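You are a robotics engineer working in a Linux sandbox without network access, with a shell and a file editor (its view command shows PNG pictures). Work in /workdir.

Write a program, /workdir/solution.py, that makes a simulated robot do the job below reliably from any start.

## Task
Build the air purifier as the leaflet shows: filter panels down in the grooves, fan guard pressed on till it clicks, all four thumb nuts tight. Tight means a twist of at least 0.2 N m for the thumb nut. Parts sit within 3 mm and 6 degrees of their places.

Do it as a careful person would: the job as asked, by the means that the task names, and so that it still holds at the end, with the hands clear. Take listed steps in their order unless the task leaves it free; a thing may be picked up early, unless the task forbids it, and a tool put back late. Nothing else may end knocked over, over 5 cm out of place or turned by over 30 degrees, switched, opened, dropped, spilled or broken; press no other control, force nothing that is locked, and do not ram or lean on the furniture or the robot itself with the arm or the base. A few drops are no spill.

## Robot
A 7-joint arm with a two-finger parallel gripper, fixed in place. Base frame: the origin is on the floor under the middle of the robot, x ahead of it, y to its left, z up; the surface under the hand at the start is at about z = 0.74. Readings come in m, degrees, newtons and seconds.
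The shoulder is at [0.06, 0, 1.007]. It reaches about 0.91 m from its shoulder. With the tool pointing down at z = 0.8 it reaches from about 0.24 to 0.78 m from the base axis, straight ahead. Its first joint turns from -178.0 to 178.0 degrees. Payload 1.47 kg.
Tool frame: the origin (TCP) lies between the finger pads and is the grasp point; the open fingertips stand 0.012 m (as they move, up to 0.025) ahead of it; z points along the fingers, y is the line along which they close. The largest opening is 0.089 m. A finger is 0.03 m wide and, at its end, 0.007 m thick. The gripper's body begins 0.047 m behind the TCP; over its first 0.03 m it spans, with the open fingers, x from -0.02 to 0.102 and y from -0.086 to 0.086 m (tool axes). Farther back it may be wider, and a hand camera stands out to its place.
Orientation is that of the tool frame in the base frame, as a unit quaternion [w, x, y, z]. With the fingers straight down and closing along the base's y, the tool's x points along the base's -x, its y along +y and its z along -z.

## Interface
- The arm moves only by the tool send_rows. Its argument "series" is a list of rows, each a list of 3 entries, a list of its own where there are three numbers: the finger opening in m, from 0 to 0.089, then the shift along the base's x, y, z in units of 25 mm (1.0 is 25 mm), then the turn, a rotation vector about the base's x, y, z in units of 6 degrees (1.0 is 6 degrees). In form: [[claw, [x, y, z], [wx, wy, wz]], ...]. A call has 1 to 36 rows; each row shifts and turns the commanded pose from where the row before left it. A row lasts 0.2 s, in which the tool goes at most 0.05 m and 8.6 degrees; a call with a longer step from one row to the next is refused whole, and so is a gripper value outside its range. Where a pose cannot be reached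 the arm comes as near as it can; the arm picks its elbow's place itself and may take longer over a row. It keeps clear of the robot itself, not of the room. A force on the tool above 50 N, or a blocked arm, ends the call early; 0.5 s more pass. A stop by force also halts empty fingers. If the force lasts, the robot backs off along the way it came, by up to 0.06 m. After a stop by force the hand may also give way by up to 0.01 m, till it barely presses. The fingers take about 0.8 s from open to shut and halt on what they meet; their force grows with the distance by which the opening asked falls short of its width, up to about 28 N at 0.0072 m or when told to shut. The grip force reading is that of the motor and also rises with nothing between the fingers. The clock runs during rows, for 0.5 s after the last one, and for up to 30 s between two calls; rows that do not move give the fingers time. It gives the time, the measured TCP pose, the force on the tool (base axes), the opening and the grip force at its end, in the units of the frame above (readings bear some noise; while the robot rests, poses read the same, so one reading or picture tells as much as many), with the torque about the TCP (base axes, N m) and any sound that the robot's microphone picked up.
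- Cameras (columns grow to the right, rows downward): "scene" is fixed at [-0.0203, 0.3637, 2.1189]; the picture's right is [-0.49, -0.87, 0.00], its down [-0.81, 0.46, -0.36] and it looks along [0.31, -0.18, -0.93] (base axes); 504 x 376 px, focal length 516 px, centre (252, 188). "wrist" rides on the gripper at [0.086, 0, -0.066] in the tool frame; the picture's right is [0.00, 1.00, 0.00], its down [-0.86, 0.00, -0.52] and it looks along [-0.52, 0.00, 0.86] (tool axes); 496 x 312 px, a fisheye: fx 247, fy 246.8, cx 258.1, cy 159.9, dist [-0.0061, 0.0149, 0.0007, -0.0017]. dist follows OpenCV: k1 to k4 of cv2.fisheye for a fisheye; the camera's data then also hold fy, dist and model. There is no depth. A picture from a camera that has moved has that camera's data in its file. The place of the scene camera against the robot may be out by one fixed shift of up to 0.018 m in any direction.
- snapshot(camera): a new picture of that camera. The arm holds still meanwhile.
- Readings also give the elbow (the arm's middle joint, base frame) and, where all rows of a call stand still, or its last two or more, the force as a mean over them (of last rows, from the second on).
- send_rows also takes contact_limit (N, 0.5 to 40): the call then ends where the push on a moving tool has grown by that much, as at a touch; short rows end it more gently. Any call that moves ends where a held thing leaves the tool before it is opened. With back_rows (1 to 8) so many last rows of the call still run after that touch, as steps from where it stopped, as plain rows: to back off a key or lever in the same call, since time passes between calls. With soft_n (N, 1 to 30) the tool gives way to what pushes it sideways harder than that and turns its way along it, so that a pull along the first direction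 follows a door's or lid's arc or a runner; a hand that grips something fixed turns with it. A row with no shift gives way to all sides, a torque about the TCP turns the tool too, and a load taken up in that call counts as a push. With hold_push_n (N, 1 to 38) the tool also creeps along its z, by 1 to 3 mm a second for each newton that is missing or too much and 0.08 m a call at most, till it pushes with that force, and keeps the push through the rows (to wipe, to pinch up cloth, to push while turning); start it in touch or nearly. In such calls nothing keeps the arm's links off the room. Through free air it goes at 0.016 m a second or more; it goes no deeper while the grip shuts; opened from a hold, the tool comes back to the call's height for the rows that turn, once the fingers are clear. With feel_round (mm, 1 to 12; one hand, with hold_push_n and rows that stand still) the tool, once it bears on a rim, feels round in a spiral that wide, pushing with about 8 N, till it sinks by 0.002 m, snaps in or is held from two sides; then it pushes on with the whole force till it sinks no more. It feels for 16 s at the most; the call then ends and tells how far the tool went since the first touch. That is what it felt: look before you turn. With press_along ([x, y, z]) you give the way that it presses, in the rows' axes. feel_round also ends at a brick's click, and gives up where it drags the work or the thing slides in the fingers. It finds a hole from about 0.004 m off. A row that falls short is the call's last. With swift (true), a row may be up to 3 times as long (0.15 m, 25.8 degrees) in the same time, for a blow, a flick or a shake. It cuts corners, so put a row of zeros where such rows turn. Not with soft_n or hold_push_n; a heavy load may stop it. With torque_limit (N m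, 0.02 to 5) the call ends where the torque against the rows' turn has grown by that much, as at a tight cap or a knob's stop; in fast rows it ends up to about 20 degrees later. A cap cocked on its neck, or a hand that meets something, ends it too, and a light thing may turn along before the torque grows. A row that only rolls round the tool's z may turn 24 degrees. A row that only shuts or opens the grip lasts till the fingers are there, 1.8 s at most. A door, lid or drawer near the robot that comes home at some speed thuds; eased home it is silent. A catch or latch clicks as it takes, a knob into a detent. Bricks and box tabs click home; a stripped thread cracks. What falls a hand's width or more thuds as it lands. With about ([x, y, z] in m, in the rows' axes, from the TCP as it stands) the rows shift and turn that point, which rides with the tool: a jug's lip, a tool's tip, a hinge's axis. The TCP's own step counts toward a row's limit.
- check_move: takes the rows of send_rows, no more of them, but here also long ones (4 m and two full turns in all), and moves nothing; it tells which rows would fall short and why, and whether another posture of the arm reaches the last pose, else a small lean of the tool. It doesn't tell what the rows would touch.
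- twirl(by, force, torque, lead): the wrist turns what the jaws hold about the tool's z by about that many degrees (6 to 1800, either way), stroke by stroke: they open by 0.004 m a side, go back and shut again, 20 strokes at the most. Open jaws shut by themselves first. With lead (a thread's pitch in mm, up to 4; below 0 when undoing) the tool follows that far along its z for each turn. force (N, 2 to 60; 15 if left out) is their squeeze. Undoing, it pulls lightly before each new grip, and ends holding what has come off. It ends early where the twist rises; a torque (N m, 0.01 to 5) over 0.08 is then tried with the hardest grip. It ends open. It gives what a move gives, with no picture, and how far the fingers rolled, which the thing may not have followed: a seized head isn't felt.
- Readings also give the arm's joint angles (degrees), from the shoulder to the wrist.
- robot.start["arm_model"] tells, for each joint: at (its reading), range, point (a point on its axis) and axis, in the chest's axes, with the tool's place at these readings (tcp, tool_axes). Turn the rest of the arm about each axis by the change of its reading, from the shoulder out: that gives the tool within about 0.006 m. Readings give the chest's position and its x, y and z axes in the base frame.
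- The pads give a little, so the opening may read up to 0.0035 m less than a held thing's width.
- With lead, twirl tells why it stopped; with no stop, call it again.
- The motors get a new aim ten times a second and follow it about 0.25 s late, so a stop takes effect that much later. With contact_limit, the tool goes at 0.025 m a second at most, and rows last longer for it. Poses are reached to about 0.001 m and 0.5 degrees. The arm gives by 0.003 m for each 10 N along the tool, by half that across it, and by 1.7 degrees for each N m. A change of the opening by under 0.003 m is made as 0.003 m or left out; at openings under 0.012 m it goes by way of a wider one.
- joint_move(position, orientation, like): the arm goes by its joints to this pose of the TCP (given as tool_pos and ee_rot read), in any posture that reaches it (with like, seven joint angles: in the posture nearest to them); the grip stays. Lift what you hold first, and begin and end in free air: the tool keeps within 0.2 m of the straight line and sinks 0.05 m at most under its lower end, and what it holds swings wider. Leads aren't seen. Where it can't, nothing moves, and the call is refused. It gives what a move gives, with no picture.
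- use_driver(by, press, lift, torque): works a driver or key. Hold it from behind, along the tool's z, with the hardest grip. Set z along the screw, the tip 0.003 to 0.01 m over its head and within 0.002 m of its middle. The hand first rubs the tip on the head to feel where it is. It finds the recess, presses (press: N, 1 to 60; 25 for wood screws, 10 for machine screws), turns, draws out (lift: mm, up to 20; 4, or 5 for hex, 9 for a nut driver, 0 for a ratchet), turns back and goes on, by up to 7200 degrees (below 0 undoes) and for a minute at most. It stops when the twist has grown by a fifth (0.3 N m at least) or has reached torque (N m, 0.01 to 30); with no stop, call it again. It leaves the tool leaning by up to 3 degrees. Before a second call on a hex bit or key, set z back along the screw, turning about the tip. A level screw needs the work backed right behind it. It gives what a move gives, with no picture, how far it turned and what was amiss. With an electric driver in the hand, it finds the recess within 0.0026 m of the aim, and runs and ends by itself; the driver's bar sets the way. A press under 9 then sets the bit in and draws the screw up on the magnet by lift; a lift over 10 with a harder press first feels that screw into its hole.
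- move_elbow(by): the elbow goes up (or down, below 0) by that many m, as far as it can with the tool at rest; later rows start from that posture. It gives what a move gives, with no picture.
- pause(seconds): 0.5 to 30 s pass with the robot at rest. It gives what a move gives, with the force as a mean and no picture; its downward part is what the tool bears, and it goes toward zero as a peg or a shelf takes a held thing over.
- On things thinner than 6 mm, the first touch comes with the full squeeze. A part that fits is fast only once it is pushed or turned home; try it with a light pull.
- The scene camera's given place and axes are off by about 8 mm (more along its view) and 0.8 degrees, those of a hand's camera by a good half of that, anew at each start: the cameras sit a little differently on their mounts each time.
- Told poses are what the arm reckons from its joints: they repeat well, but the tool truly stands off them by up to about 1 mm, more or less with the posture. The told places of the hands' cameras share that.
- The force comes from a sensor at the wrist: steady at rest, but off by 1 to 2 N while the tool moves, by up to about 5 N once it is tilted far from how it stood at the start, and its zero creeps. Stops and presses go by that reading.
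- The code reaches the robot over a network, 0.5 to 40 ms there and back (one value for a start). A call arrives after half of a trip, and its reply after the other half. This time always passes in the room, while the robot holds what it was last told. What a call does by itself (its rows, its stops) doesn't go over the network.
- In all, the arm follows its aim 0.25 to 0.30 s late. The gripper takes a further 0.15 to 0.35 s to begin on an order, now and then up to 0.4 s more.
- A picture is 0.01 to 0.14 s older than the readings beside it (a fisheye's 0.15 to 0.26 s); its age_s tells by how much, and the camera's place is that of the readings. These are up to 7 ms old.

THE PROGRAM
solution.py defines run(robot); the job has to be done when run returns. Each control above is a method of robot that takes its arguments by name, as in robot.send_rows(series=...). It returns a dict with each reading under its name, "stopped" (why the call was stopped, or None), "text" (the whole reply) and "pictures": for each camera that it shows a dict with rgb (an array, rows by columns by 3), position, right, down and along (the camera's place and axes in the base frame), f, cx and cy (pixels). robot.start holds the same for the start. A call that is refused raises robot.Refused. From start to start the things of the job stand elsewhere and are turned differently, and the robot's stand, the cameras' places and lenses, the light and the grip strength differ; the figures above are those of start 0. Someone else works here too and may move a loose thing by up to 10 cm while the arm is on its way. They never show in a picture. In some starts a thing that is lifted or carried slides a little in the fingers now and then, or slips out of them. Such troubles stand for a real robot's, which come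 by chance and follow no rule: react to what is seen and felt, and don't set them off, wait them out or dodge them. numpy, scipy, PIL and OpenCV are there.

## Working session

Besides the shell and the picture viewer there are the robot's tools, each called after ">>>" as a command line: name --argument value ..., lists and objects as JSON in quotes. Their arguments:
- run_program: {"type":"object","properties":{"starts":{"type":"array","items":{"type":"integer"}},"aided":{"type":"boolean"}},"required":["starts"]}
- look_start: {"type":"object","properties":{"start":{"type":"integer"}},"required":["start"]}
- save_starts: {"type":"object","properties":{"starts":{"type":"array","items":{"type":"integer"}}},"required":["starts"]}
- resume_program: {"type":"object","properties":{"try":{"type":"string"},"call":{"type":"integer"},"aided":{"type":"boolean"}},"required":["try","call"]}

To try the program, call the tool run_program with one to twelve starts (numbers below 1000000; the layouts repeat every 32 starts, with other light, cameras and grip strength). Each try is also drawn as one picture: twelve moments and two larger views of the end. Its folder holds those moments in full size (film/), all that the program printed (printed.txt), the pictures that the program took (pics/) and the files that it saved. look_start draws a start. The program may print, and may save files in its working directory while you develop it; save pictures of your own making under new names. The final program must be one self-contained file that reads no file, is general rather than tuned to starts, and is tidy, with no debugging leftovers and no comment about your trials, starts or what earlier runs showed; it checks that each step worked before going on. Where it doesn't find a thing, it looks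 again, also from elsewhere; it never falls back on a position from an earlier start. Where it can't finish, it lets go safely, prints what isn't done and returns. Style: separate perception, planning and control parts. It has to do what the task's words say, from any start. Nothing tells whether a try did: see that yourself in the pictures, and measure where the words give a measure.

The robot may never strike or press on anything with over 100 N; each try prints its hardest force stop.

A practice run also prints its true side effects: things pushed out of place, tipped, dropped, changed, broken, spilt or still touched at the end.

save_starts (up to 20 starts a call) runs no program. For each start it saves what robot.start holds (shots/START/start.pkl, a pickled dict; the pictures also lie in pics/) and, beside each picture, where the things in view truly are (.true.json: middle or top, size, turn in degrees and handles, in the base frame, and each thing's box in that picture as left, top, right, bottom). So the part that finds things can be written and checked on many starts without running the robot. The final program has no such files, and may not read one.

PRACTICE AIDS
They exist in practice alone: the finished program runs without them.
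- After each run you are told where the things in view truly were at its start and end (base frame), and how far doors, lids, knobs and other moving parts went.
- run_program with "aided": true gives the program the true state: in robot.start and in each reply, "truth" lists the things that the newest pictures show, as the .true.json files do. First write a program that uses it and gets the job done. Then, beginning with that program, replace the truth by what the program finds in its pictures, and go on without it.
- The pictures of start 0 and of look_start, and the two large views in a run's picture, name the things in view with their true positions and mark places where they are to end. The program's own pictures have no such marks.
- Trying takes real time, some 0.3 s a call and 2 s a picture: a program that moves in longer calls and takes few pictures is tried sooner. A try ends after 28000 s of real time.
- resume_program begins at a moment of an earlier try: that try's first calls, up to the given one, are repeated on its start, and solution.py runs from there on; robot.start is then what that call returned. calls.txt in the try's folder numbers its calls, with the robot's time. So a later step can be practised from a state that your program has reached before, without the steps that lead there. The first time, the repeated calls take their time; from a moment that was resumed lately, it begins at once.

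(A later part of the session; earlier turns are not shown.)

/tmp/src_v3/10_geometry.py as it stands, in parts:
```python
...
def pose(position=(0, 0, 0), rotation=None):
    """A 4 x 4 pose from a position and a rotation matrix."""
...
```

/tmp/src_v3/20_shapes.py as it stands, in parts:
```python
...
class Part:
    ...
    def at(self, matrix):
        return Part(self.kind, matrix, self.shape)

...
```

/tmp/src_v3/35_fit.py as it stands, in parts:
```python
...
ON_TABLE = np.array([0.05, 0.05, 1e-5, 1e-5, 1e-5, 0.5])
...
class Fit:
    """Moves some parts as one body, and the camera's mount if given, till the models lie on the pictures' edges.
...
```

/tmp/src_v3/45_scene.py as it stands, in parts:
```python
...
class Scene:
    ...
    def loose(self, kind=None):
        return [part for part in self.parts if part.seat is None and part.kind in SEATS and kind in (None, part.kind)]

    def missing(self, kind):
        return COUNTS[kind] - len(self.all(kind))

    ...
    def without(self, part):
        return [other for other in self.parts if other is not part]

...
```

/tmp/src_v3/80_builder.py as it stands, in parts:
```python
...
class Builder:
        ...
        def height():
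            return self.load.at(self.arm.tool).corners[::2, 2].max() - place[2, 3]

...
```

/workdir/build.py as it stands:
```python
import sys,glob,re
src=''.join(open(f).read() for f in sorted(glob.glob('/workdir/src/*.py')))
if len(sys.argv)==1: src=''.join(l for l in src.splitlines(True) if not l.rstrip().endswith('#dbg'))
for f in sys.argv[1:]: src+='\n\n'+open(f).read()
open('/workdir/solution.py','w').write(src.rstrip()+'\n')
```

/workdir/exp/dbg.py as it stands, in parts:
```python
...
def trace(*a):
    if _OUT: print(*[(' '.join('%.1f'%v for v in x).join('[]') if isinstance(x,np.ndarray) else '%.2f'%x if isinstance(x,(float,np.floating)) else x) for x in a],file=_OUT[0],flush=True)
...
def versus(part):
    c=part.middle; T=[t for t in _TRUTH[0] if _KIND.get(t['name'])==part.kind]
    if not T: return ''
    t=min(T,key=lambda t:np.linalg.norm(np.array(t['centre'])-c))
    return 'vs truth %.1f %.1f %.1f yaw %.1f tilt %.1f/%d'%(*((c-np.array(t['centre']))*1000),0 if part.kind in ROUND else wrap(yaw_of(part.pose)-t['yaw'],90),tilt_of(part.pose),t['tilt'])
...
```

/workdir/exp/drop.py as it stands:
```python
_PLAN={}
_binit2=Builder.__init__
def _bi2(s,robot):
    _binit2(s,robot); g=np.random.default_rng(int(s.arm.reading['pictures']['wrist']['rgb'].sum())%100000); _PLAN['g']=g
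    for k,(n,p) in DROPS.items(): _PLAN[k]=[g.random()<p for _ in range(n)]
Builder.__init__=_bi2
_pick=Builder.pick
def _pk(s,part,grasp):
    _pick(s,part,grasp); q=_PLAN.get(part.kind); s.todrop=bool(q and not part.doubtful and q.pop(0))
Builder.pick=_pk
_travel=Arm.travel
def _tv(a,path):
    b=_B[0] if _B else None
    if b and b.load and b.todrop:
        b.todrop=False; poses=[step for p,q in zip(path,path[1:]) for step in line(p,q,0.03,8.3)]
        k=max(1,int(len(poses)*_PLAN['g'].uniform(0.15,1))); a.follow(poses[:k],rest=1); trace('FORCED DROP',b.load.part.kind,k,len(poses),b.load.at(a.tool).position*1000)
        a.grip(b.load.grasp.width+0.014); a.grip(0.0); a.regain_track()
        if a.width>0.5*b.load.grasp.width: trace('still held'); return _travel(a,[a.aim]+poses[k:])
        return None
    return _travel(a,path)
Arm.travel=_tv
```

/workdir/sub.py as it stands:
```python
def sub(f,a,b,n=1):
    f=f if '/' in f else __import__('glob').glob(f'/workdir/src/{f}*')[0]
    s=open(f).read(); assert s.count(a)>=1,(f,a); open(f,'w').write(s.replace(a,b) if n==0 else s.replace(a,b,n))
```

```bash
cd /workdir; cat exp/flatlib.py; for i in 0 1 2 3; do echo "--- $i"; cat exp/flat$i.py; done; cat exp/pdrop.py; cat mkresume.py
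```

```text
def pan(robot):
    r=robot.snapshot(camera='wrist'); T=[t for t in r['truth'] if 'panel' in t['name'] and t['centre'][1]>0.34]
    return T[0] if T else None
def short(t): return t and (t['centre'],t['yaw'],t['tilt'],t['foot_top_z'])
_init=Arm.__init__
def _ai(s,robot):
    if 'wrist' not in robot.start['pictures']: robot.start=robot.snapshot(camera='wrist')
    _init(s,robot); s.opening=min(0.089,s.width)
Arm.__init__=_ai

def frame_of(t): return np.array([*t['centre'][:2],0.74]),t['yaw'],heading(t['yaw']),heading(t['yaw']+90)
def close_level(arm,ws):
    for w in ws:
        d=fingertip_reach(w)-fingertip_reach(arm.opening); arm.opening=w; arm.follow([shifted(arm.aim,-arm.aim[:3,2]*d)],rest=4); trace(w*1000,state(arm),arm.reading['grip_force'])
--- 0
def tparts(truth):
    return [Part(_KIND[t['name']],upright(t['centre'][0],t['centre'][1],t['foot_top_z'][0],t['yaw'])) for t in truth if t['name'] in _KIND]
def run(robot):
    _OUT.append(open('out.txt','w')); robot=_Spy(robot)
    b=Builder(robot); arm=b.arm; b.scene.parts=tparts(robot.start['truth'])
    trace(robot.start['truth'][0]); trace([(p.kind,(p.position*1000).round().tolist(),round(yaw_of(p.pose))) for p in b.scene.parts])
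    panel=max(b.scene.loose('panel'),key=lambda p:p.position[0]); g=GRASPS['panel'][0]
    g=min(GRASPS['panel'][:2],key=lambda g:abs(wrist_angle(panel.pose@g.hold))); tool=panel.pose@g.hold
    arm.grip(0.028); b.go(shifted(tool,0.06*EZ)); arm.move(tool); arm.grip(0); trace(state(arm))
    arm.move(shifted(tool,0.13*EZ))
    relief=b.relief(but=panel); best=[]
    for x,y in product(np.arange(0.36,0.6,0.01),np.arange(-0.45,0.55,0.01)):
        if radius_of((x,y))<0.62: best.append((min(gap((x,y),p.position)-FOOTPRINT[p.kind]-(0.05 if p.kind=='panel' else 0) for p in b.scene.parts),x,y))
    trace(sorted(best)[::-1][:3]); _,x,y=max(best)
    t=tool_down((x,y,0.84),bearing((x,y))+90); b.go(shifted(t,0.12*EZ)); arm.move(t)
    t2=pose(t[:3,3]-0.028*EZ,t[:3,:3]@turn(EX*np.radians(25))); arm.move(t2); arm.grip(0.07); arm.move(shifted(t2,-0.08*t2[:3,2])); arm.move(shifted(t,0.05*EZ),rest=3)
    r=robot.snapshot(camera='wrist'); r=robot.snapshot(camera='scene'); trace([t for t in r['truth'] if 'panel' in t['name']],_CALLS[0])
--- 1
def pan(robot):
    r=robot.snapshot(camera='wrist'); T=[t for t in r['truth'] if 'panel' in t['name'] and t['centre'][1]>0.34]
    return T[0] if T else None
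def short(t): return t and (t['centre'],t['yaw'],t['tilt'],t['foot_top_z'])
def run(robot):
    _OUT.append(open('out.txt','w')); robot=_Spy(robot)
    arm=Arm(robot)
    c=np.array([0.361,0.542,0.74]); yaw=151; L=heading(yaw); W=heading(yaw+90)
    arm.grip(0.0)
    for name,off in (('table',0.075*W),('frame',0.044*W),('media',0*W)):
        p=c+off+EZ*fingertip_reach(0.0)
        arm.move(tool_down(p+0.025*EZ,yaw),rest=2); f0=arm.force
        arm.lower(p[2]-0.004,3); arm.follow([shifted(arm.aim,-0.001*EZ)],rest=3)
        trace(name,(arm.tool[2,3]-p[2])*1000,arm.force-f0,state(arm)); arm.move(tool_down(p+0.025*EZ,yaw))
    # edge grasp
    arm.grip(0.089); p=c+EZ*fingertip_reach(0.089)
    arm.move(tool_down(p+0.02*EZ,yaw),rest=2); trace(short(pan(robot)))
    s=arm.lower(p[2]+0.002,8); trace('edge',(arm.tool[2,3]-p[2])*1000,state(arm,s),short(pan(robot)))
    arm.move(tool_down(p+0.03*EZ,yaw),rest=2); t=pan(robot); trace(short(t))
    # bar pinch
    c=np.array([*t['centre'][:2],0.74]); arm.grip(0.03); p=c+0.0405*W+EZ*fingertip_reach(0.03)
    arm.move(tool_down(p+0.02*EZ,yaw),rest=2); s=arm.lower(p[2]+0.002,3); trace('bar',(arm.tool[2,3]-p[2])*1000,state(arm,s))
    for w in (0.024,0.018,0.012,0.0):
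        d=fingertip_reach(w)-fingertip_reach(arm.opening); arm.opening=w; arm.follow([shifted(arm.aim,EZ*d*(w>0))],rest=4); trace(w,state(arm))
    arm.move(shifted(arm.aim,0.02*EZ),step=0.004,rest=3); trace('lift',state(arm),short(pan(robot)))
_init=Arm.__init__
def _ai(s,robot):
    if 'wrist' not in robot.start['pictures']: robot.start=robot.snapshot(camera='wrist')
    _init(s,robot); s.opening=min(0.089,s.width)
Arm.__init__=_ai
--- 2
def run(robot):
    _OUT.append(open('out.txt','w')); robot=_Spy(robot); arm=Arm(robot)
    c,yaw,L,W=frame_of(pan(robot))
    # friction of the fingertips on the table, and of the panel on the table
    arm.grip(0.0)
    for name,p in (('table',c-0.08*W),('panel',c+0.012*EZ)):
        p=p+EZ*fingertip_reach(0); arm.move(tool_down(p+0.03*EZ,yaw),rest=3); f0=arm.force
        arm.lower(p[2]-0.004,3); arm.follow([shifted(arm.aim,-0.002*EZ)],rest=3); trace(name,arm.force-f0)
        for k in range(4): arm.follow([shifted(arm.aim,-0.0008*L)],rest=3); f=arm.force-f0; trace('  ',f,np.hypot(*f[:2])/f[2])
        arm.move(tool_down(p+0.03*EZ,yaw))
    c,yaw,L,W=frame_of(pan(robot))
    # corner pinch
    corner=c-0.0565*L-0.0445*W; inward=unit(L+W); arm.grip(0.085)
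    p=corner+inward*(0.036-0.015)+EZ*fingertip_reach(0.085); y=azimuth(inward)
    arm.move(tool_down(p+0.025*EZ,y),rest=2); s=arm.lower(p[2]+0.002,4); trace('corner',state(arm,s))
    close_level(arm,(0.078,0.074,0.071,0.067,0.063)); trace(short(pan(robot)))
    arm.move(shifted(arm.aim,0.02*EZ),step=0.004,rest=3); trace('lift',state(arm),short(pan(robot)))
    arm.move(shifted(arm.aim,-0.018*EZ),step=0.004); arm.grip(0.089); arm.move(shifted(arm.aim,0.03*EZ))
    # roll in
    c,yaw,L,W=frame_of(pan(robot)); tip=fingertip_reach(0.089)
    def at(push,roll,z):
        R=tool_down((0,0,0),yaw)[:3,:3]@turn(EX*np.radians(roll)); a=c+(0.0445-push)*W+z*EZ
        return pose(a-R@(0,0.0445,tip),R)
    arm.move(at(-0.004,8,0.03)); trace('other tip',apply(arm.tool,(0,-0.0445,tip))[2]); arm.move(at(-0.004,8,0.004),step=0.005); arm.move(at(0.004,8,0.004),step=0.001,rest=2); trace('pushed',state(arm),short(pan(robot)))
    for r in (6,5,4,3,2,1,0): arm.move(at(0.0042,r,0.004),rest=3); trace('roll',r,state(arm),np.array(arm.reading['moment'])*100)
    trace(short(pan(robot))); arm.opening=0.08; arm.follow([],rest=5); trace(state(arm))
    arm.move(shifted(arm.aim,0.02*EZ),step=0.004,rest=3); trace('lift',state(arm),short(pan(robot)))
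    arm.opening=0.089; arm.follow([],rest=8); trace('opened',state(arm),short(pan(robot)))
--- 3
def run(robot):
    _OUT.append(open('out.txt','w')); robot=_Spy(robot); arm=Arm(robot)
    c,yaw,L,W=frame_of(pan(robot)); tip=fingertip_reach(0.089); arm.grip(0.089)
    def at(push,roll,z):
        R=tool_down((0,0,0),yaw)[:3,:3]@turn(EX*np.radians(roll)); a=c+(0.0445-push)*W+z*EZ
        return pose(a-R@(0,0.0445,tip),R)
    arm.move(at(-0.004,8,0.03)); arm.move(at(-0.004,8,0.004),step=0.005); arm.move(at(0.003,8,0.004),step=0.001,rest=2)
    for r in (4,3,2,1,0): arm.move(at(0.003,r,0.004),rest=3); trace('roll',r,state(arm),arm.reading['grip_force'])
    arm.move(shifted(arm.aim,0.012*EZ),step=0.004,rest=3); trace('lift',state(arm),arm.reading['grip_force'],short(pan(robot)))
    for k in range(3): r=robot.pause(seconds=8); trace('wait',r['width'],r['grip_force'],r['ft_force'],short(pan(robot)))
    arm.grip(0.0); trace('shut',state(arm),arm.reading['grip_force'],short(pan(robot))); arm.follow([],rest=6); trace('shut',state(arm),arm.reading['grip_force'])
    arm.grip(0.089); trace('open',state(arm),arm.reading['grip_force'],short(pan(robot)))
    for k in range(2): r=robot.pause(seconds=8); trace('wait',r['width'],r['grip_force'],r['ft_force'],short(pan(robot)))
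DROPS=dict(panel=(4,1))
_ns=Builder.next_step
def _next(s,kind):
    if kind=='panel':
        if not _PLAN['panel'] or not [p for p in s.scene.loose('panel') if not p.doubtful]: raise SystemError
        checkpoint(s,kind); part=min([p for p in s.scene.loose('panel') if not p.doubtful],key=lambda p:s.plan(p)[0]); g=s.plan(part)[1]
        if not g: part.doubtful=True; return
        s.pick(part,g); s.insert() if g.firm else s.put_down()
    else: _ns(s,kind)
Builder.next_step=_next
_rec=Builder.recover
def _recover(s,m):
    _rec(s,m); checkpoint(s,'after'); seen={tuple(t['centre']):t for e in _LOG[-4:] for t in e['truth'] if t['name']=='filter panel'}
    trace('PANELS',[(t['centre'],t['tilt'],t['foot_top_z']) for t in seen.values() if t['tilt']>3 or abs(t['centre'][2]-0.794)>0.002],[versus(p)[9:] for p in s.scene.loose('panel') if p.doubtful],s.scene.missing('panel'))
Builder.recover=_recover
import sys,pickle,base64
ck=[c for c in pickle.load(open(f'runs/{sys.argv[1]}/ck.pkl','rb')) if c['call']==int(sys.argv[2])][-1]
ck['pal']=(ck['pal'][0],[s[::20] for s in ck['pal'][1]])
open('exp/resume.py','w').write('''import base64 as _b64
_ST=_pickle.loads(_b64.b64decode(%r))
_binit=Builder.__init__
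def _bi(s,robot):
    if 'wrist' not in robot.start['pictures']: robot.start=robot.snapshot(camera='wrist')
    _binit(s,robot); c=_ST; a=s.arm; a.aim=c['aim']; a.opening=c['opening']; a.mount.error=c['error']; a.mount.told=c['told']; s.surveys=1
    for k,p,seat,fin,*d in c['parts']:
        q=Part(k,p); q.seat=seat; q.doubtful=bool(d and d[0]); s.scene.parts.append(q)
        if fin: s.finished.append(q)
    s.scene.racks=[Part('rack',p) for p in c['racks']]; s.scene.places=list(c['places']); s.scene.table=c.get('table',np.array([[[0.2,-0.7]],[[0.9,-0.7]],[[0.9,0.7]],[[0.2,0.7]]],np.float32)); s.scene.palette.table,s.scene.palette.samples=c['pal']
    _CALLS[0]=c['call']
Builder.__init__=_bi
'''%base64.b64encode(pickle.dumps(ck)))
```

```bash
cd /workdir && grep -h "MISHAP" runs/0{1,2}*/out.txt | sort | uniq -c | sort -rn | cut -c1-120 | head -30; ls runs | tr '\n' ' '
```

```text
     82 MISHAP no post can be reached
     26 MISHAP the post has slipped out of the fingers
     26 MISHAP the panel has slipped out of the fingers
     18 MISHAP the nut has slipped out of the fingers
     15 MISHAP the fingers did not get round the nut
     13 MISHAP the panel did not go in
     12 MISHAP the fingers did not get round the post
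     10 MISHAP the nut did not go in
     10 MISHAP no post was found
     10 MISHAP no nut was found
      7 MISHAP no fan was found
      6 MISHAP there is no post where there seemed to be one
      5 MISHAP the post is not where it was
      4 MISHAP there is no fan where there seemed to be one
      4 MISHAP the post did not go in
      4 MISHAP the guard has slipped out of the fingers
      4 MISHAP the fan has slipped out of the fingers
      3 MISHAP the deck has slipped out of the fingers
      2 MISHAP the nut is not where it was
      2 MISHAP the nut does not sit in its place
      2 MISHAP the fingers did not close on the nut
      1 MISHAP there is no nut where there seemed to be one
      1 MISHAP there is no free spot for the deck
      1 MISHAP the guard is not where it was
      1 MISHAP the fingers did not get round the guard
      1 MISHAP the fingers did not find the panel
      1 MISHAP the fingers did not find the nut
      1 MISHAP the fingers did not find the guard
      1 MISHAP the fingers did not find the deck
      1 MISHAP the fingers did not close on the post
002_start9 003_start9 004_start9 005_start9 006_start0 006_start1 006_start10 006_start13 006_start15 006_start2 006_start3 006_start4 006_start6 006_start8 007_start9 008_start9 009_start9 010_start9 011_start0 011_start1 011_start2 011_start3 011_start4 011_start5 011_start6 011_start7 012_start9 013_start9 014_start9 015_start9 016_start1 016_start9 017_start0 017_start10 017_start11 017_start12 017_start13 017_start2 017_start3 017_start4 017_start5 017_start6 017_start7 017_start8 018_start2 019_start14 019_start15 019_start33 019_start35 019_start36 019_start41 020_start0 021_start14 021_start15 021_start33 021_start35 021_start36 021_start41 022_start36 023_start32 023_start34 023_start37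 023_start38 023_start39 023_start40 023_start42 023_start43 024_start64 024_start65 024_start66 024_start67 024_start68 024_start69 024_start70 024_start71 024_start72 024_start74 024_start76 024_start77 
```

```bash
cd /workdir && for r in 013 014 015; do echo "== $r"; cut -c1-200 runs/${r}_start9/out.txt; done; grep -h "left the tool" runs/01[167]*/out.txt runs/024*/out.txt runs/018*/out.txt | cut -c1-120
```

```text
== 013
table 0.14 [-0.6 -0.7 2.4] #4 t33 z24.4 off[0.4 0.4 0.9] F[-0.5 -0.5 2.1] w0.0  
frame 12.04 [-0.2 -0.2 1.9] #8 t38 z36.3 off[0.5 0.7 1.0] F[-0.2 -0.1 1.8] w0.0  
media 12.04 [-0.3 -0.5 2.4] #12 t44 z36.3 off[-0.1 0.2 1.0] F[-0.3 -0.3 2.2] w0.0  
([0.36, 0.542, 0.746], 151.0, 90, [0.74, 0.752])
edge 10.49 #17 t50 z22.5 off[0.5 0.9 0.0] F[-0.1 0.1 0.5] w88.7 stopped in row 5: touch  ([0.361, 0.542, 0.746], 151.0, 90, [0.74, 0.752])
([0.361, 0.542, 0.746], 151.0, 90, [0.74, 0.752])
bar 12.33 #23 t56 z37.0 off[0.2 0.4 0.0] F[-0.2 0.0 0.9] w29.9 stopped in row 5: touch 
0.02 #24 t57 z37.2 off[0.2 0.4 0.0] F[0.1 -0.1 0.4] w24.1  
0.02 #25 t59 z37.3 off[0.2 0.4 0.1] F[-0.1 0.0 0.1] w18.0  
0.01 #26 t61 z37.4 off[0.2 0.4 0.2] F[-0.1 0.0 -0.2] w11.9  
0.00 #27 t64 z37.4 off[0.2 0.4 0.2] F[-0.1 0.1 -0.2] w0.0  
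lift #28 t66 z56.9 off[-0.1 0.1 -0.2] F[-0.2 0.0 -0.1] w0.0   ([0.359, 0.539, 0.746], 151.0, 90, [0.74, 0.752])
== 014
table [-0.8 -1.2 2.7]
   [-1.1 -0.4 2.7] 0.43
   [-1.9 -1.0 3.1] 0.71
   [-1.8 0.2 2.8] 0.64
   [-1.7 0.1 2.8] 0.59
panel [-0.4 -0.8 3.0]
   [-0.7 0.1 2.9] 0.24
   [-0.3 1.2 2.6] 0.49
   [-1.0 0.4 2.9] 0.35
   [-1.0 0.4 2.8] 0.41
corner #22 t59 z14.8 off[-0.1 -0.0 -0.8] F[-0.4 -0.1 -0.1] w84.7  
78.00 #23 t60 z17.9 off[-0.1 -0.0 -0.2] F[-0.1 0.1 -0.3] w78.0   0.00
74.00 #24 t62 z19.0 off[-0.0 0.1 -0.3] F[-0.2 0.0 -0.3] w73.9   0.00
71.00 #25 t63 z20.2 off[0.1 -0.0 -0.0] F[-0.1 0.1 -0.1] w71.3   0.10
67.00 #26 t65 z21.4 off[0.1 0.1 0.2] F[-0.1 0.3 -0.0] w67.3   0.10
63.00 #27 t67 z21.5 off[0.2 0.1 -0.6] F[-0.1 0.3 -0.1] w63.2   0.10
([0.359, 0.54, 0.746], 151.0, 90, [0.74, 0.752])
lift #29 t69 z42.1 off[0.1 -0.0 -0.0] F[-0.4 0.1 0.0] w63.2   ([0.359, 0.54, 0.746], 151.0, 90, [0.74, 0.752])
other tip 0.78
pushed #37 t80 z21.9 off[-0.1 -0.2 -0.1] F[-0.3 -0.0 0.0] w88.7   ([0.361, 0.543, 0.746], 151.0, 90, [0.74, 0.752])
roll 6 #39 t82 z20.9 off[-0.5 0.1 0.2] F[-0.4 0.0 -0.1] w88.7   [1.0 -9.0 0.0]
roll 5 #40 t83 z20.0 off[0.2 0.4 0.1] F[-0.4 0.0 -0.1] w88.7   [-1.0 -4.0 1.0]
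roll 4 #41 t85 z19.3 off[0.1 0.3 0.2] F[-0.3 0.0 -0.1] w88.7   [-2.0 -5.0 1.0]
roll 3 #42 t86 z19.1 off[0.0 0.0 0.5] F[-0.1 0.3 1.5] w89.3   [4.0 -9.0 1.0]
roll 2 #43 t87 z17.8 off[-0.2 -0.1 0.1] F[-0.3 0.1 2.3] w89.3   [-1.0 -8.0 -2.0]
roll 1 #44 t89 z16.7 off[-0.4 0.2 -0.0] F[-0.4 0.2 1.0] w88.7   [5.0 -5.0 1.0]
roll 0 #45 t90 z15.5 off[-0.3 -0.2 -0.4] F[-0.2 -0.1 0.3] w88.7   [1.0 -3.0 0.0]
([0.361, 0.544, 0.746], 151.0, 90, [0.74, 0.752])
#47 t92 z15.9 off[-0.4 -0.2 0.0] F[-0.3 -0.1 0.6] w88.7  
lift #48 t95 z35.6 off[0.5 0.1 -0.2] F[-0.3 -0.1 -0.4] w88.7   ([0.362, 0.544, 0.766], 151.0, 90, [0.76, 0.772])
opened #50 t97 z35.4 off[0.5 0.1 -0.4] F[-0.3 -0.1 -0.4] w88.7   ([0.362, 0.544, 0.765], 151.0, 90, [0.759, 0.771])
== 015
roll 4 #6 t34 z19.4 off[-0.2 -0.3 0.2] F[-0.1 0.0 -0.2] w88.7   0.10
roll 3 #7 t36 z19.0 off[0.1 0.1 0.5] F[-0.1 -0.3 0.8] w89.3   0.20
roll 2 #8 t37 z18.0 off[0.1 0.2 0.3] F[-0.0 0.3 2.0] w89.3   0.10
roll 1 #9 t38 z16.9 off[-0.1 0.3 0.1] F[0.1 0.1 0.7] w88.7   0.20
roll 0 #10 t40 z15.7 off[0.2 -0.5 -0.2] F[-0.5 0.1 0.1] w88.7   0.20
lift #11 t42 z28.1 off[0.0 0.1 0.1] F[-0.2 0.1 -0.5] w88.7   0.10 ([0.363, 0.545, 0.758], 151.0, 90, [0.752, 0.764])
wait 0.09 0.70 [-0.1, 0.3, -0.5] ([0.363, 0.545, 0.757], 151.0, 90, [0.751, 0.763])
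wait 0.09 0.20 [-0.4, 0.2, -0.6] ([0.363, 0.545, 0.756], 151.0, 90, [0.75, 0.762])
wait 0.09 0.10 [-0.2, 0.3, -0.6] ([0.363, 0.545, 0.755], 151.0, 90, [0.749, 0.761])
shut #19 t69 z28.0 off[0.0 0.1 0.0] F[-0.3 0.2 -0.2] w88.7   25.30 ([0.363, 0.545, 0.754], 151.0, 90, [0.748, 0.76])
shut #21 t71 z28.0 off[0.0 0.1 0.0] F[-0.3 0.2 -0.1] w88.7   25.30
open #22 t72 z27.9 off[0.0 0.1 -0.1] F[-0.3 0.2 -0.4] w88.7   0.20 ([0.363, 0.545, 0.753], 151.0, 90, [0.747, 0.76])
wait 0.09 0.10 [-0.2, 0.2, -0.3] ([0.363, 0.545, 0.746], 151.0, 90, [0.74, 0.752])
wait 0.09 0.10 [-0.2, 0.2, -0.1] ([0.363, 0.545, 0.746], 151.0, 90, [0.74, 0.752])
 go #431 t867 z217.6 off[0.0 0.0 0.0] F[0.7 0.2 -0.6] w0.0 stopped in row 8: the held thing left the tool thud
 go #68 t113 z241.4 off[0.0 0.0 0.0] F[-0.3 -0.1 -0.6] w0.0 stopped in row 13: the held thing left the tool thud
 go #122 t202 z244.0 off[0.0 0.0 0.0] F[-0.5 0.3 -0.4] w0.0 stopped in row 21: the held thing left the tool 
 go #202 t392 z76.2 off[0.0 0.0 0.0] F[-0.6 0.7 -0.2] w0.0 stopped in row 9: the held thing left the tool 
 go #378 t1164 z57.0 off[0.0 0.0 0.0] F[0.3 -0.3 -0.4] w0.0 stopped in row 16: the held thing left the tool 
 go #337 t783 z134.9 off[0.0 0.0 0.0] F[0.5 0.0 0.2] w0.0 stopped in row 30: the held thing left the tool 
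 go #44 t94 z135.0 off[0.0 0.0 0.0] F[0.3 -0.6 -0.3] w0.0 j[71 32 -19 -11] stopped in row 8: the held thing left the too
 go #314 t748 z129.7 off[0.0 0.0 0.0] F[-0.1 0.5 -0.1] w0.0 j[3 -6 -7 -2] stopped in row 26: the held thing left the too
```

```bash
cd /workdir && grep -H "FORCED DROP\|PANELS" runs/023*/out.txt | cut -c10-230
```

```text
start32/out.txt:FORCED DROP panel 5 23 [400.7 362.9 793.0]
start32/out.txt:PANELS [([0.345, 0.226, 0.746], 90, [0.74, 0.752])] ['-1.0 -0.9 -0.2 yaw -0.4 tilt 90.0/90'] 0
start32/out.txt:FORCED DROP panel 14 23 [450.7 293.3 883.2]
start32/out.txt:PANELS [([0.345, 0.226, 0.746], 90, [0.74, 0.752]), ([0.453, 0.284, 0.789], 7, [0.74, 0.839])] ['-0.5 -0.9 -0.2 yaw -0.4 tilt 90.0/90', '-0.3 -0.5 0.6 yaw 0.3 tilt 172.3/7'] 0
start32/out.txt:FORCED DROP panel 7 28 [529.0 336.9 794.0]
start32/out.txt:PANELS [([0.345, 0.226, 0.746], 90, [0.74, 0.752]), ([0.453, 0.284, 0.789], 7, [0.74, 0.839]), ([0.529, 0.327, 0.792], 9, [0.74, 0.845])] ['-0.4 -0.5 -0.2 yaw -0.4 tilt 90.0/90', '0.2 -0.9 0.6 yaw 0.5 tilt
start32/out.txt:FORCED DROP panel 10 28 [575.4 299.1 803.6]
start32/out.txt:PANELS [([0.345, 0.226, 0.746], 90, [0.74, 0.752]), ([0.453, 0.284, 0.789], 7, [0.74, 0.839]), ([0.529, 0.327, 0.792], 9, [0.74, 0.845]), ([0.575, 0.296, 0.789], 5, [0.74, 0.839])] ['-0.7 -1.0 -0.2 yaw -0.
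start34/out.txt:FORCED DROP panel 5 26 [196.2 482.4 811.1]
start34/out.txt:PANELS [([0.224, 0.501, 0.793], 21, [0.75, 0.837]), ([0.231, 0.527, 0.795], 11, [0.75, 0.839])] [] 2
start34/out.txt:FORCED DROP panel 14 26 [349.0 473.6 883.3]
start34/out.txt:PANELS [([0.224, 0.501, 0.793], 21, [0.75, 0.837]), ([0.231, 0.527, 0.795], 11, [0.75, 0.839]), ([0.324, 0.496, 0.779], 76, [0.746, 0.813])] [] 3
start34/out.txt:FORCED DROP panel 11 27 [378.1 497.3 830.6]
start34/out.txt:PANELS [([0.224, 0.501, 0.793], 21, [0.75, 0.837]), ([0.231, 0.527, 0.795], 11, [0.75, 0.839]), ([0.324, 0.496, 0.779], 76, [0.745, 0.813]), ([0.375, 0.542, 0.771], 75, [0.74, 0.803])] ['14.0 6.5 1.4 yaw -
start37/out.txt:FORCED DROP panel 23 27 [481.4 194.1 898.0]
start37/out.txt:PANELS [([0.481, 0.195, 0.809], 0, [0.765, 0.854])] ['-0.2 0.7 0.0 yaw -0.2 tilt 0.0/0'] 0
start37/out.txt:FORCED DROP panel 16 20 [431.5 309.2 898.6]
start37/out.txt:PANELS [([0.481, 0.195, 0.809], 0, [0.765, 0.854]), ([0.437, 0.341, 0.785], 12, [0.74, 0.829])] ['0.0 1.2 0.0 yaw -0.1 tilt 0.0/0', '-0.2 0.1 -0.8 yaw -0.6 tilt 167.7/12'] 0
start37/out.txt:FORCED DROP panel 11 20 [449.7 337.9 853.6]
start37/out.txt:PANELS [([0.481, 0.195, 0.809], 0, [0.765, 0.854]), ([0.435, 0.359, 0.77], 54, [0.739, 0.802]), ([0.466, 0.318, 0.795], 12, [0.74, 0.849])] ['-0.1 1.1 0.0 yaw -0.0 tilt 0.0/0', '0.7 0.3 -1.0 yaw -0.0 tilt 
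start37/out.txt:FORCED DROP panel 9 25 [508.2 397.7 885.8]
start37/out.txt:PANELS [([0.481, 0.195, 0.809], 0, [0.765, 0.854]), ([0.435, 0.359, 0.771], 54, [0.739, 0.802]), ([0.467, 0.317, 0.795], 12, [0.74, 0.849]), ([0.56, 0.407, 0.762], 112, [0.74, 0.784])] ['0.2 0.9 0.0 yaw -0
start38/out.txt:FORCED DROP panel 11 25 [195.3 419.8 863.6]
start38/out.txt:PANELS [([0.152, 0.401, 0.773], 95, [0.761, 0.785])] ['354.0 -287.9 21.4 yaw 1.3 tilt 0.0/95'] 0
start38/out.txt:FORCED DROP panel 13 26 [223.3 452.4 897.7]
start38/out.txt:PANELS [([0.152, 0.401, 0.774], 89, [0.766, 0.782]), ([0.198, 0.446, 0.781], 75, [0.758, 0.804])] ['308.0 -332.9 13.4 yaw 24.3 tilt 0.0/75', '0.1 0.5 0.3 yaw 0.0 tilt 74.4/75'] 0
start38/out.txt:FORCED DROP panel 18 26 [302.7 394.9 898.4]
start38/out.txt:PANELS [([0.152, 0.401, 0.774], 89, [0.766, 0.782]), ([0.198, 0.446, 0.781], 75, [0.758, 0.804]), ([0.303, 0.395, 0.809], 0, [0.765, 0.854])] ['213.8 -277.0 -14.6 yaw 28.4 tilt 0.0/0', '0.2 0.4 0.3 yaw -0.
start38/out.txt:FORCED DROP panel 15 23 [237.7 484.6 896.9]
start38/out.txt:PANELS [([0.152, 0.401, 0.774], 90, [0.767, 0.781]), ([0.2, 0.451, 0.78], 76, [0.756, 0.805]), ([0.303, 0.395, 0.809], 0, [0.765, 0.854]), ([0.135, 0.58, 0.764], 94, [0.74, 0.789])] ['213.8 -277.0 -14.6 ya
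start39/out.txt:PANELS [] [] 0
start39/out.txt:FORCED DROP panel 4 30 [446.3 392.5 793.1]
start39/out.txt:PANELS [([0.474, 0.387, 0.793], 24, [0.749, 0.836]), ([0.499, 0.392, 0.795], 11, [0.75, 0.839])] ['-0.6 -0.2 -0.5 yaw -0.1 tilt 169.5/11'] 1
start39/out.txt:FORCED DROP panel 6 27 [613.0 305.7 793.6]
start39/out.txt:PANELS [([0.474, 0.387, 0.793], 24, [0.749, 0.836]), ([0.499, 0.392, 0.795], 11, [0.75, 0.839])] ['-0.5 -0.5 -0.5 yaw -0.1 tilt 169.5/11', '-0.6 0.4 0.4 yaw -0.4 tilt 0.0/0', '-27.1 33.9 0.4 yaw 38.1 tilt 
start39/out.txt:FORCED DROP panel 17 27 [582.4 218.9 898.4]
start39/out.txt:PANELS [([0.474, 0.387, 0.793], 24, [0.749, 0.836]), ([0.499, 0.392, 0.795], 11, [0.75, 0.839]), ([0.504, 0.152, 0.821], 90, [0.765, 0.878])] ['-0.7 -0.3 -0.5 yaw -0.2 tilt 169.5/11', '-0.9 0.6 0.4 yaw 0.1
start40/out.txt:FORCED DROP panel 22 26 [277.0 478.1 902.8]
start40/out.txt:PANELS [([0.271, 0.482, 0.809], 0, [0.765, 0.854])] ['0.5 -0.5 -0.0 yaw 0.3 tilt 0.0/0'] 0
start40/out.txt:FORCED DROP panel 21 26 [224.2 587.9 898.0]
start40/out.txt:PANELS [([0.271, 0.482, 0.809], 0, [0.765, 0.854]), ([0.29, 0.675, 0.807], 149, [0.739, 0.874])] ['0.1 -0.6 -0.0 yaw 0.4 tilt 0.0/0', '0.5 -0.6 -1.5 yaw 0.3 tilt 30.3/149'] 0
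start40/out.txt:FORCED DROP panel 11 21 [156.2 618.9 898.5]
start40/out.txt:PANELS [([0.271, 0.482, 0.809], 0, [0.765, 0.854]), ([0.284, 0.653, 0.769], 124, [0.739, 0.799]), ([0.187, 0.637, 0.795], 50, [0.749, 0.84]), ([0.18, 0.697, 0.795], 11, [0.75, 0.839])] ['0.1 -1.1 -0.0 yaw 
start42/out.txt:PANELS [] [] 0
start42/out.txt:FORCED DROP panel 13 19 [371.8 320.3 899.1]
start42/out.txt:PANELS [([0.349, 0.45, 0.767], 83, [0.74, 0.795])] ['-0.8 0.1 0.8 yaw 0.6 tilt 97.2/83'] 0
start42/out.txt:FORCED DROP panel 6 21 [428.7 379.1 810.9]
start42/out.txt:PANELS [([0.338, 0.453, 0.765], 90, [0.74, 0.789]), ([0.402, 0.38, 0.79], 32, [0.749, 0.831])] ['-0.7 -0.6 2.8 yaw 0.7 tilt 97.2/90', '0.0 -0.5 0.7 yaw 0.4 tilt 148.2/32'] 0
start42/out.txt:FORCED DROP panel 21 24 [362.7 264.1 897.7]
start42/out.txt:PANELS [([0.338, 0.453, 0.765], 90, [0.74, 0.789]), ([0.402, 0.38, 0.79], 32, [0.749, 0.831]), ([0.404, 0.249, 0.771], 90, [0.765, 0.777])] ['-1.6 -1.1 2.8 yaw -0.6 tilt 97.2/90', '0.1 0.1 0.7 yaw -0.3 til
start42/out.txt:FORCED DROP panel 18 26 [424.6 310.8 883.6]
start42/out.txt:PANELS [([0.338, 0.453, 0.765], 90, [0.74, 0.789]), ([0.401, 0.38, 0.79], 33, [0.749, 0.831]), ([0.405, 0.247, 0.771], 90, [0.765, 0.777]), ([0.42, 0.334, 0.814], 36, [0.749, 0.879])] ['-1.3 -1.4 2.8 yaw 0
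start43/out.txt:FORCED DROP panel 4 25 [453.6 282.3 793.2]
start43/out.txt:PANELS [([0.485, 0.284, 0.793], 22, [0.75, 0.837]), ([0.507, 0.296, 0.795], 11, [0.75, 0.839])] ['0.0 0.0 -0.2 yaw 0.0 tilt 21.7/22'] 1
start43/out.txt:FORCED DROP panel 8 23 [573.1 242.5 828.6]
start43/out.txt:PANELS [([0.485, 0.284, 0.793], 22, [0.75, 0.837]), ([0.507, 0.296, 0.795], 11, [0.75, 0.839]), ([0.596, 0.183, 0.752], 91, [0.74, 0.763]), ([0.627, 0.299, 0.795], 11, [0.75, 0.839])] ['0.2 -0.8 -0.2 yaw 0
```

```bash
cd /workdir && cat sub.py && python - <<'E'
from sub import sub
sub('45','''        for slide in (0.0, 0.003, 0.006, 0.009, 0.012):
''','''        for slide in np.arange(0, SLIDES.get(held.kind, 0.013), 0.003):
''')
sub('45','''IN_SEAT =''','''SLIDES = {"post": 0.028, "panel": 0.022, "deck": 0.019}      # how far down, before it is out of them
IN_SEAT =''')
sub('45','''        trial = part.at(part.pose)
        fit = Fit([trial], views, self.without(part), reaches, ON_TABLE * (0.25, 0.25, 1, 1, 1, 0.4), pose(part.middle))
''','''        trials, spread = [part.at(part.pose), part.at(part.pose)], ON_TABLE * (0.25, 0.25, 1, 1, 1, 0.4)
        fits = [Fit([trial], views, self.without(part), reach, spread, pose(part.middle))
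                for trial, reach in zip(trials, (reaches, (3, 2, 2)))]
        fit, trial = max(zip(fits, trials), key=lambda pair: pair[0].agreeing)
''')
sub('80','if height() < 0.016:','if height() < 0.03:')
E
cat > exp/p1.py <<'E'
DROPS={}
_bi3=Builder.__init__
def _b3(s,robot):
    _bi3(s,robot); k=_PLAN['g'].integers(4); _PLAN['panel']=[i==k for i in range(4)]
Builder.__init__=_b3
_ns=Builder.next_step
def _next(s,kind):
    if kind=='deck': raise SystemError
    _ns(s,kind)
Builder.next_step=_next
_rec=Builder.recover
def _recover(s,m):
    _rec(s,m); seen={tuple(t['centre']):t for e in _LOG[-4:] for t in e['truth'] if t['name']=='filter panel'}
    trace('PANELS',[(t['centre'],t['tilt'],t['foot_top_z']) for t in seen.values() if t['tilt']>3],[versus(p)[9:] for p in s.scene.loose('panel') if p.doubtful],s.scene.missing('panel'))
Builder.recover=_recover
E
python build.py exp/dbg.py exp/p1.py.tmp 2>/dev/null; cat exp/cfg.py; cat > exp/cfg0.py <<'E'
DROPS={}
E
python build.py exp/dbg.py exp/cfg0.py exp/drop.py exp/p1.py && python -c "import solution" && echo ok
```

```text
def sub(f,a,b,n=1):
    f=f if '/' in f else __import__('glob').glob(f'/workdir/src/{f}*')[0]
    s=open(f).read(); assert s.count(a)>=1,(f,a); open(f,'w').write(s.replace(a,b) if n==0 else s.replace(a,b,n))
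DROPS=dict(post=(2,1),nut=(3,1),deck=(1,.5),fan=(1,.6),guard=(1,.6))
ok
```

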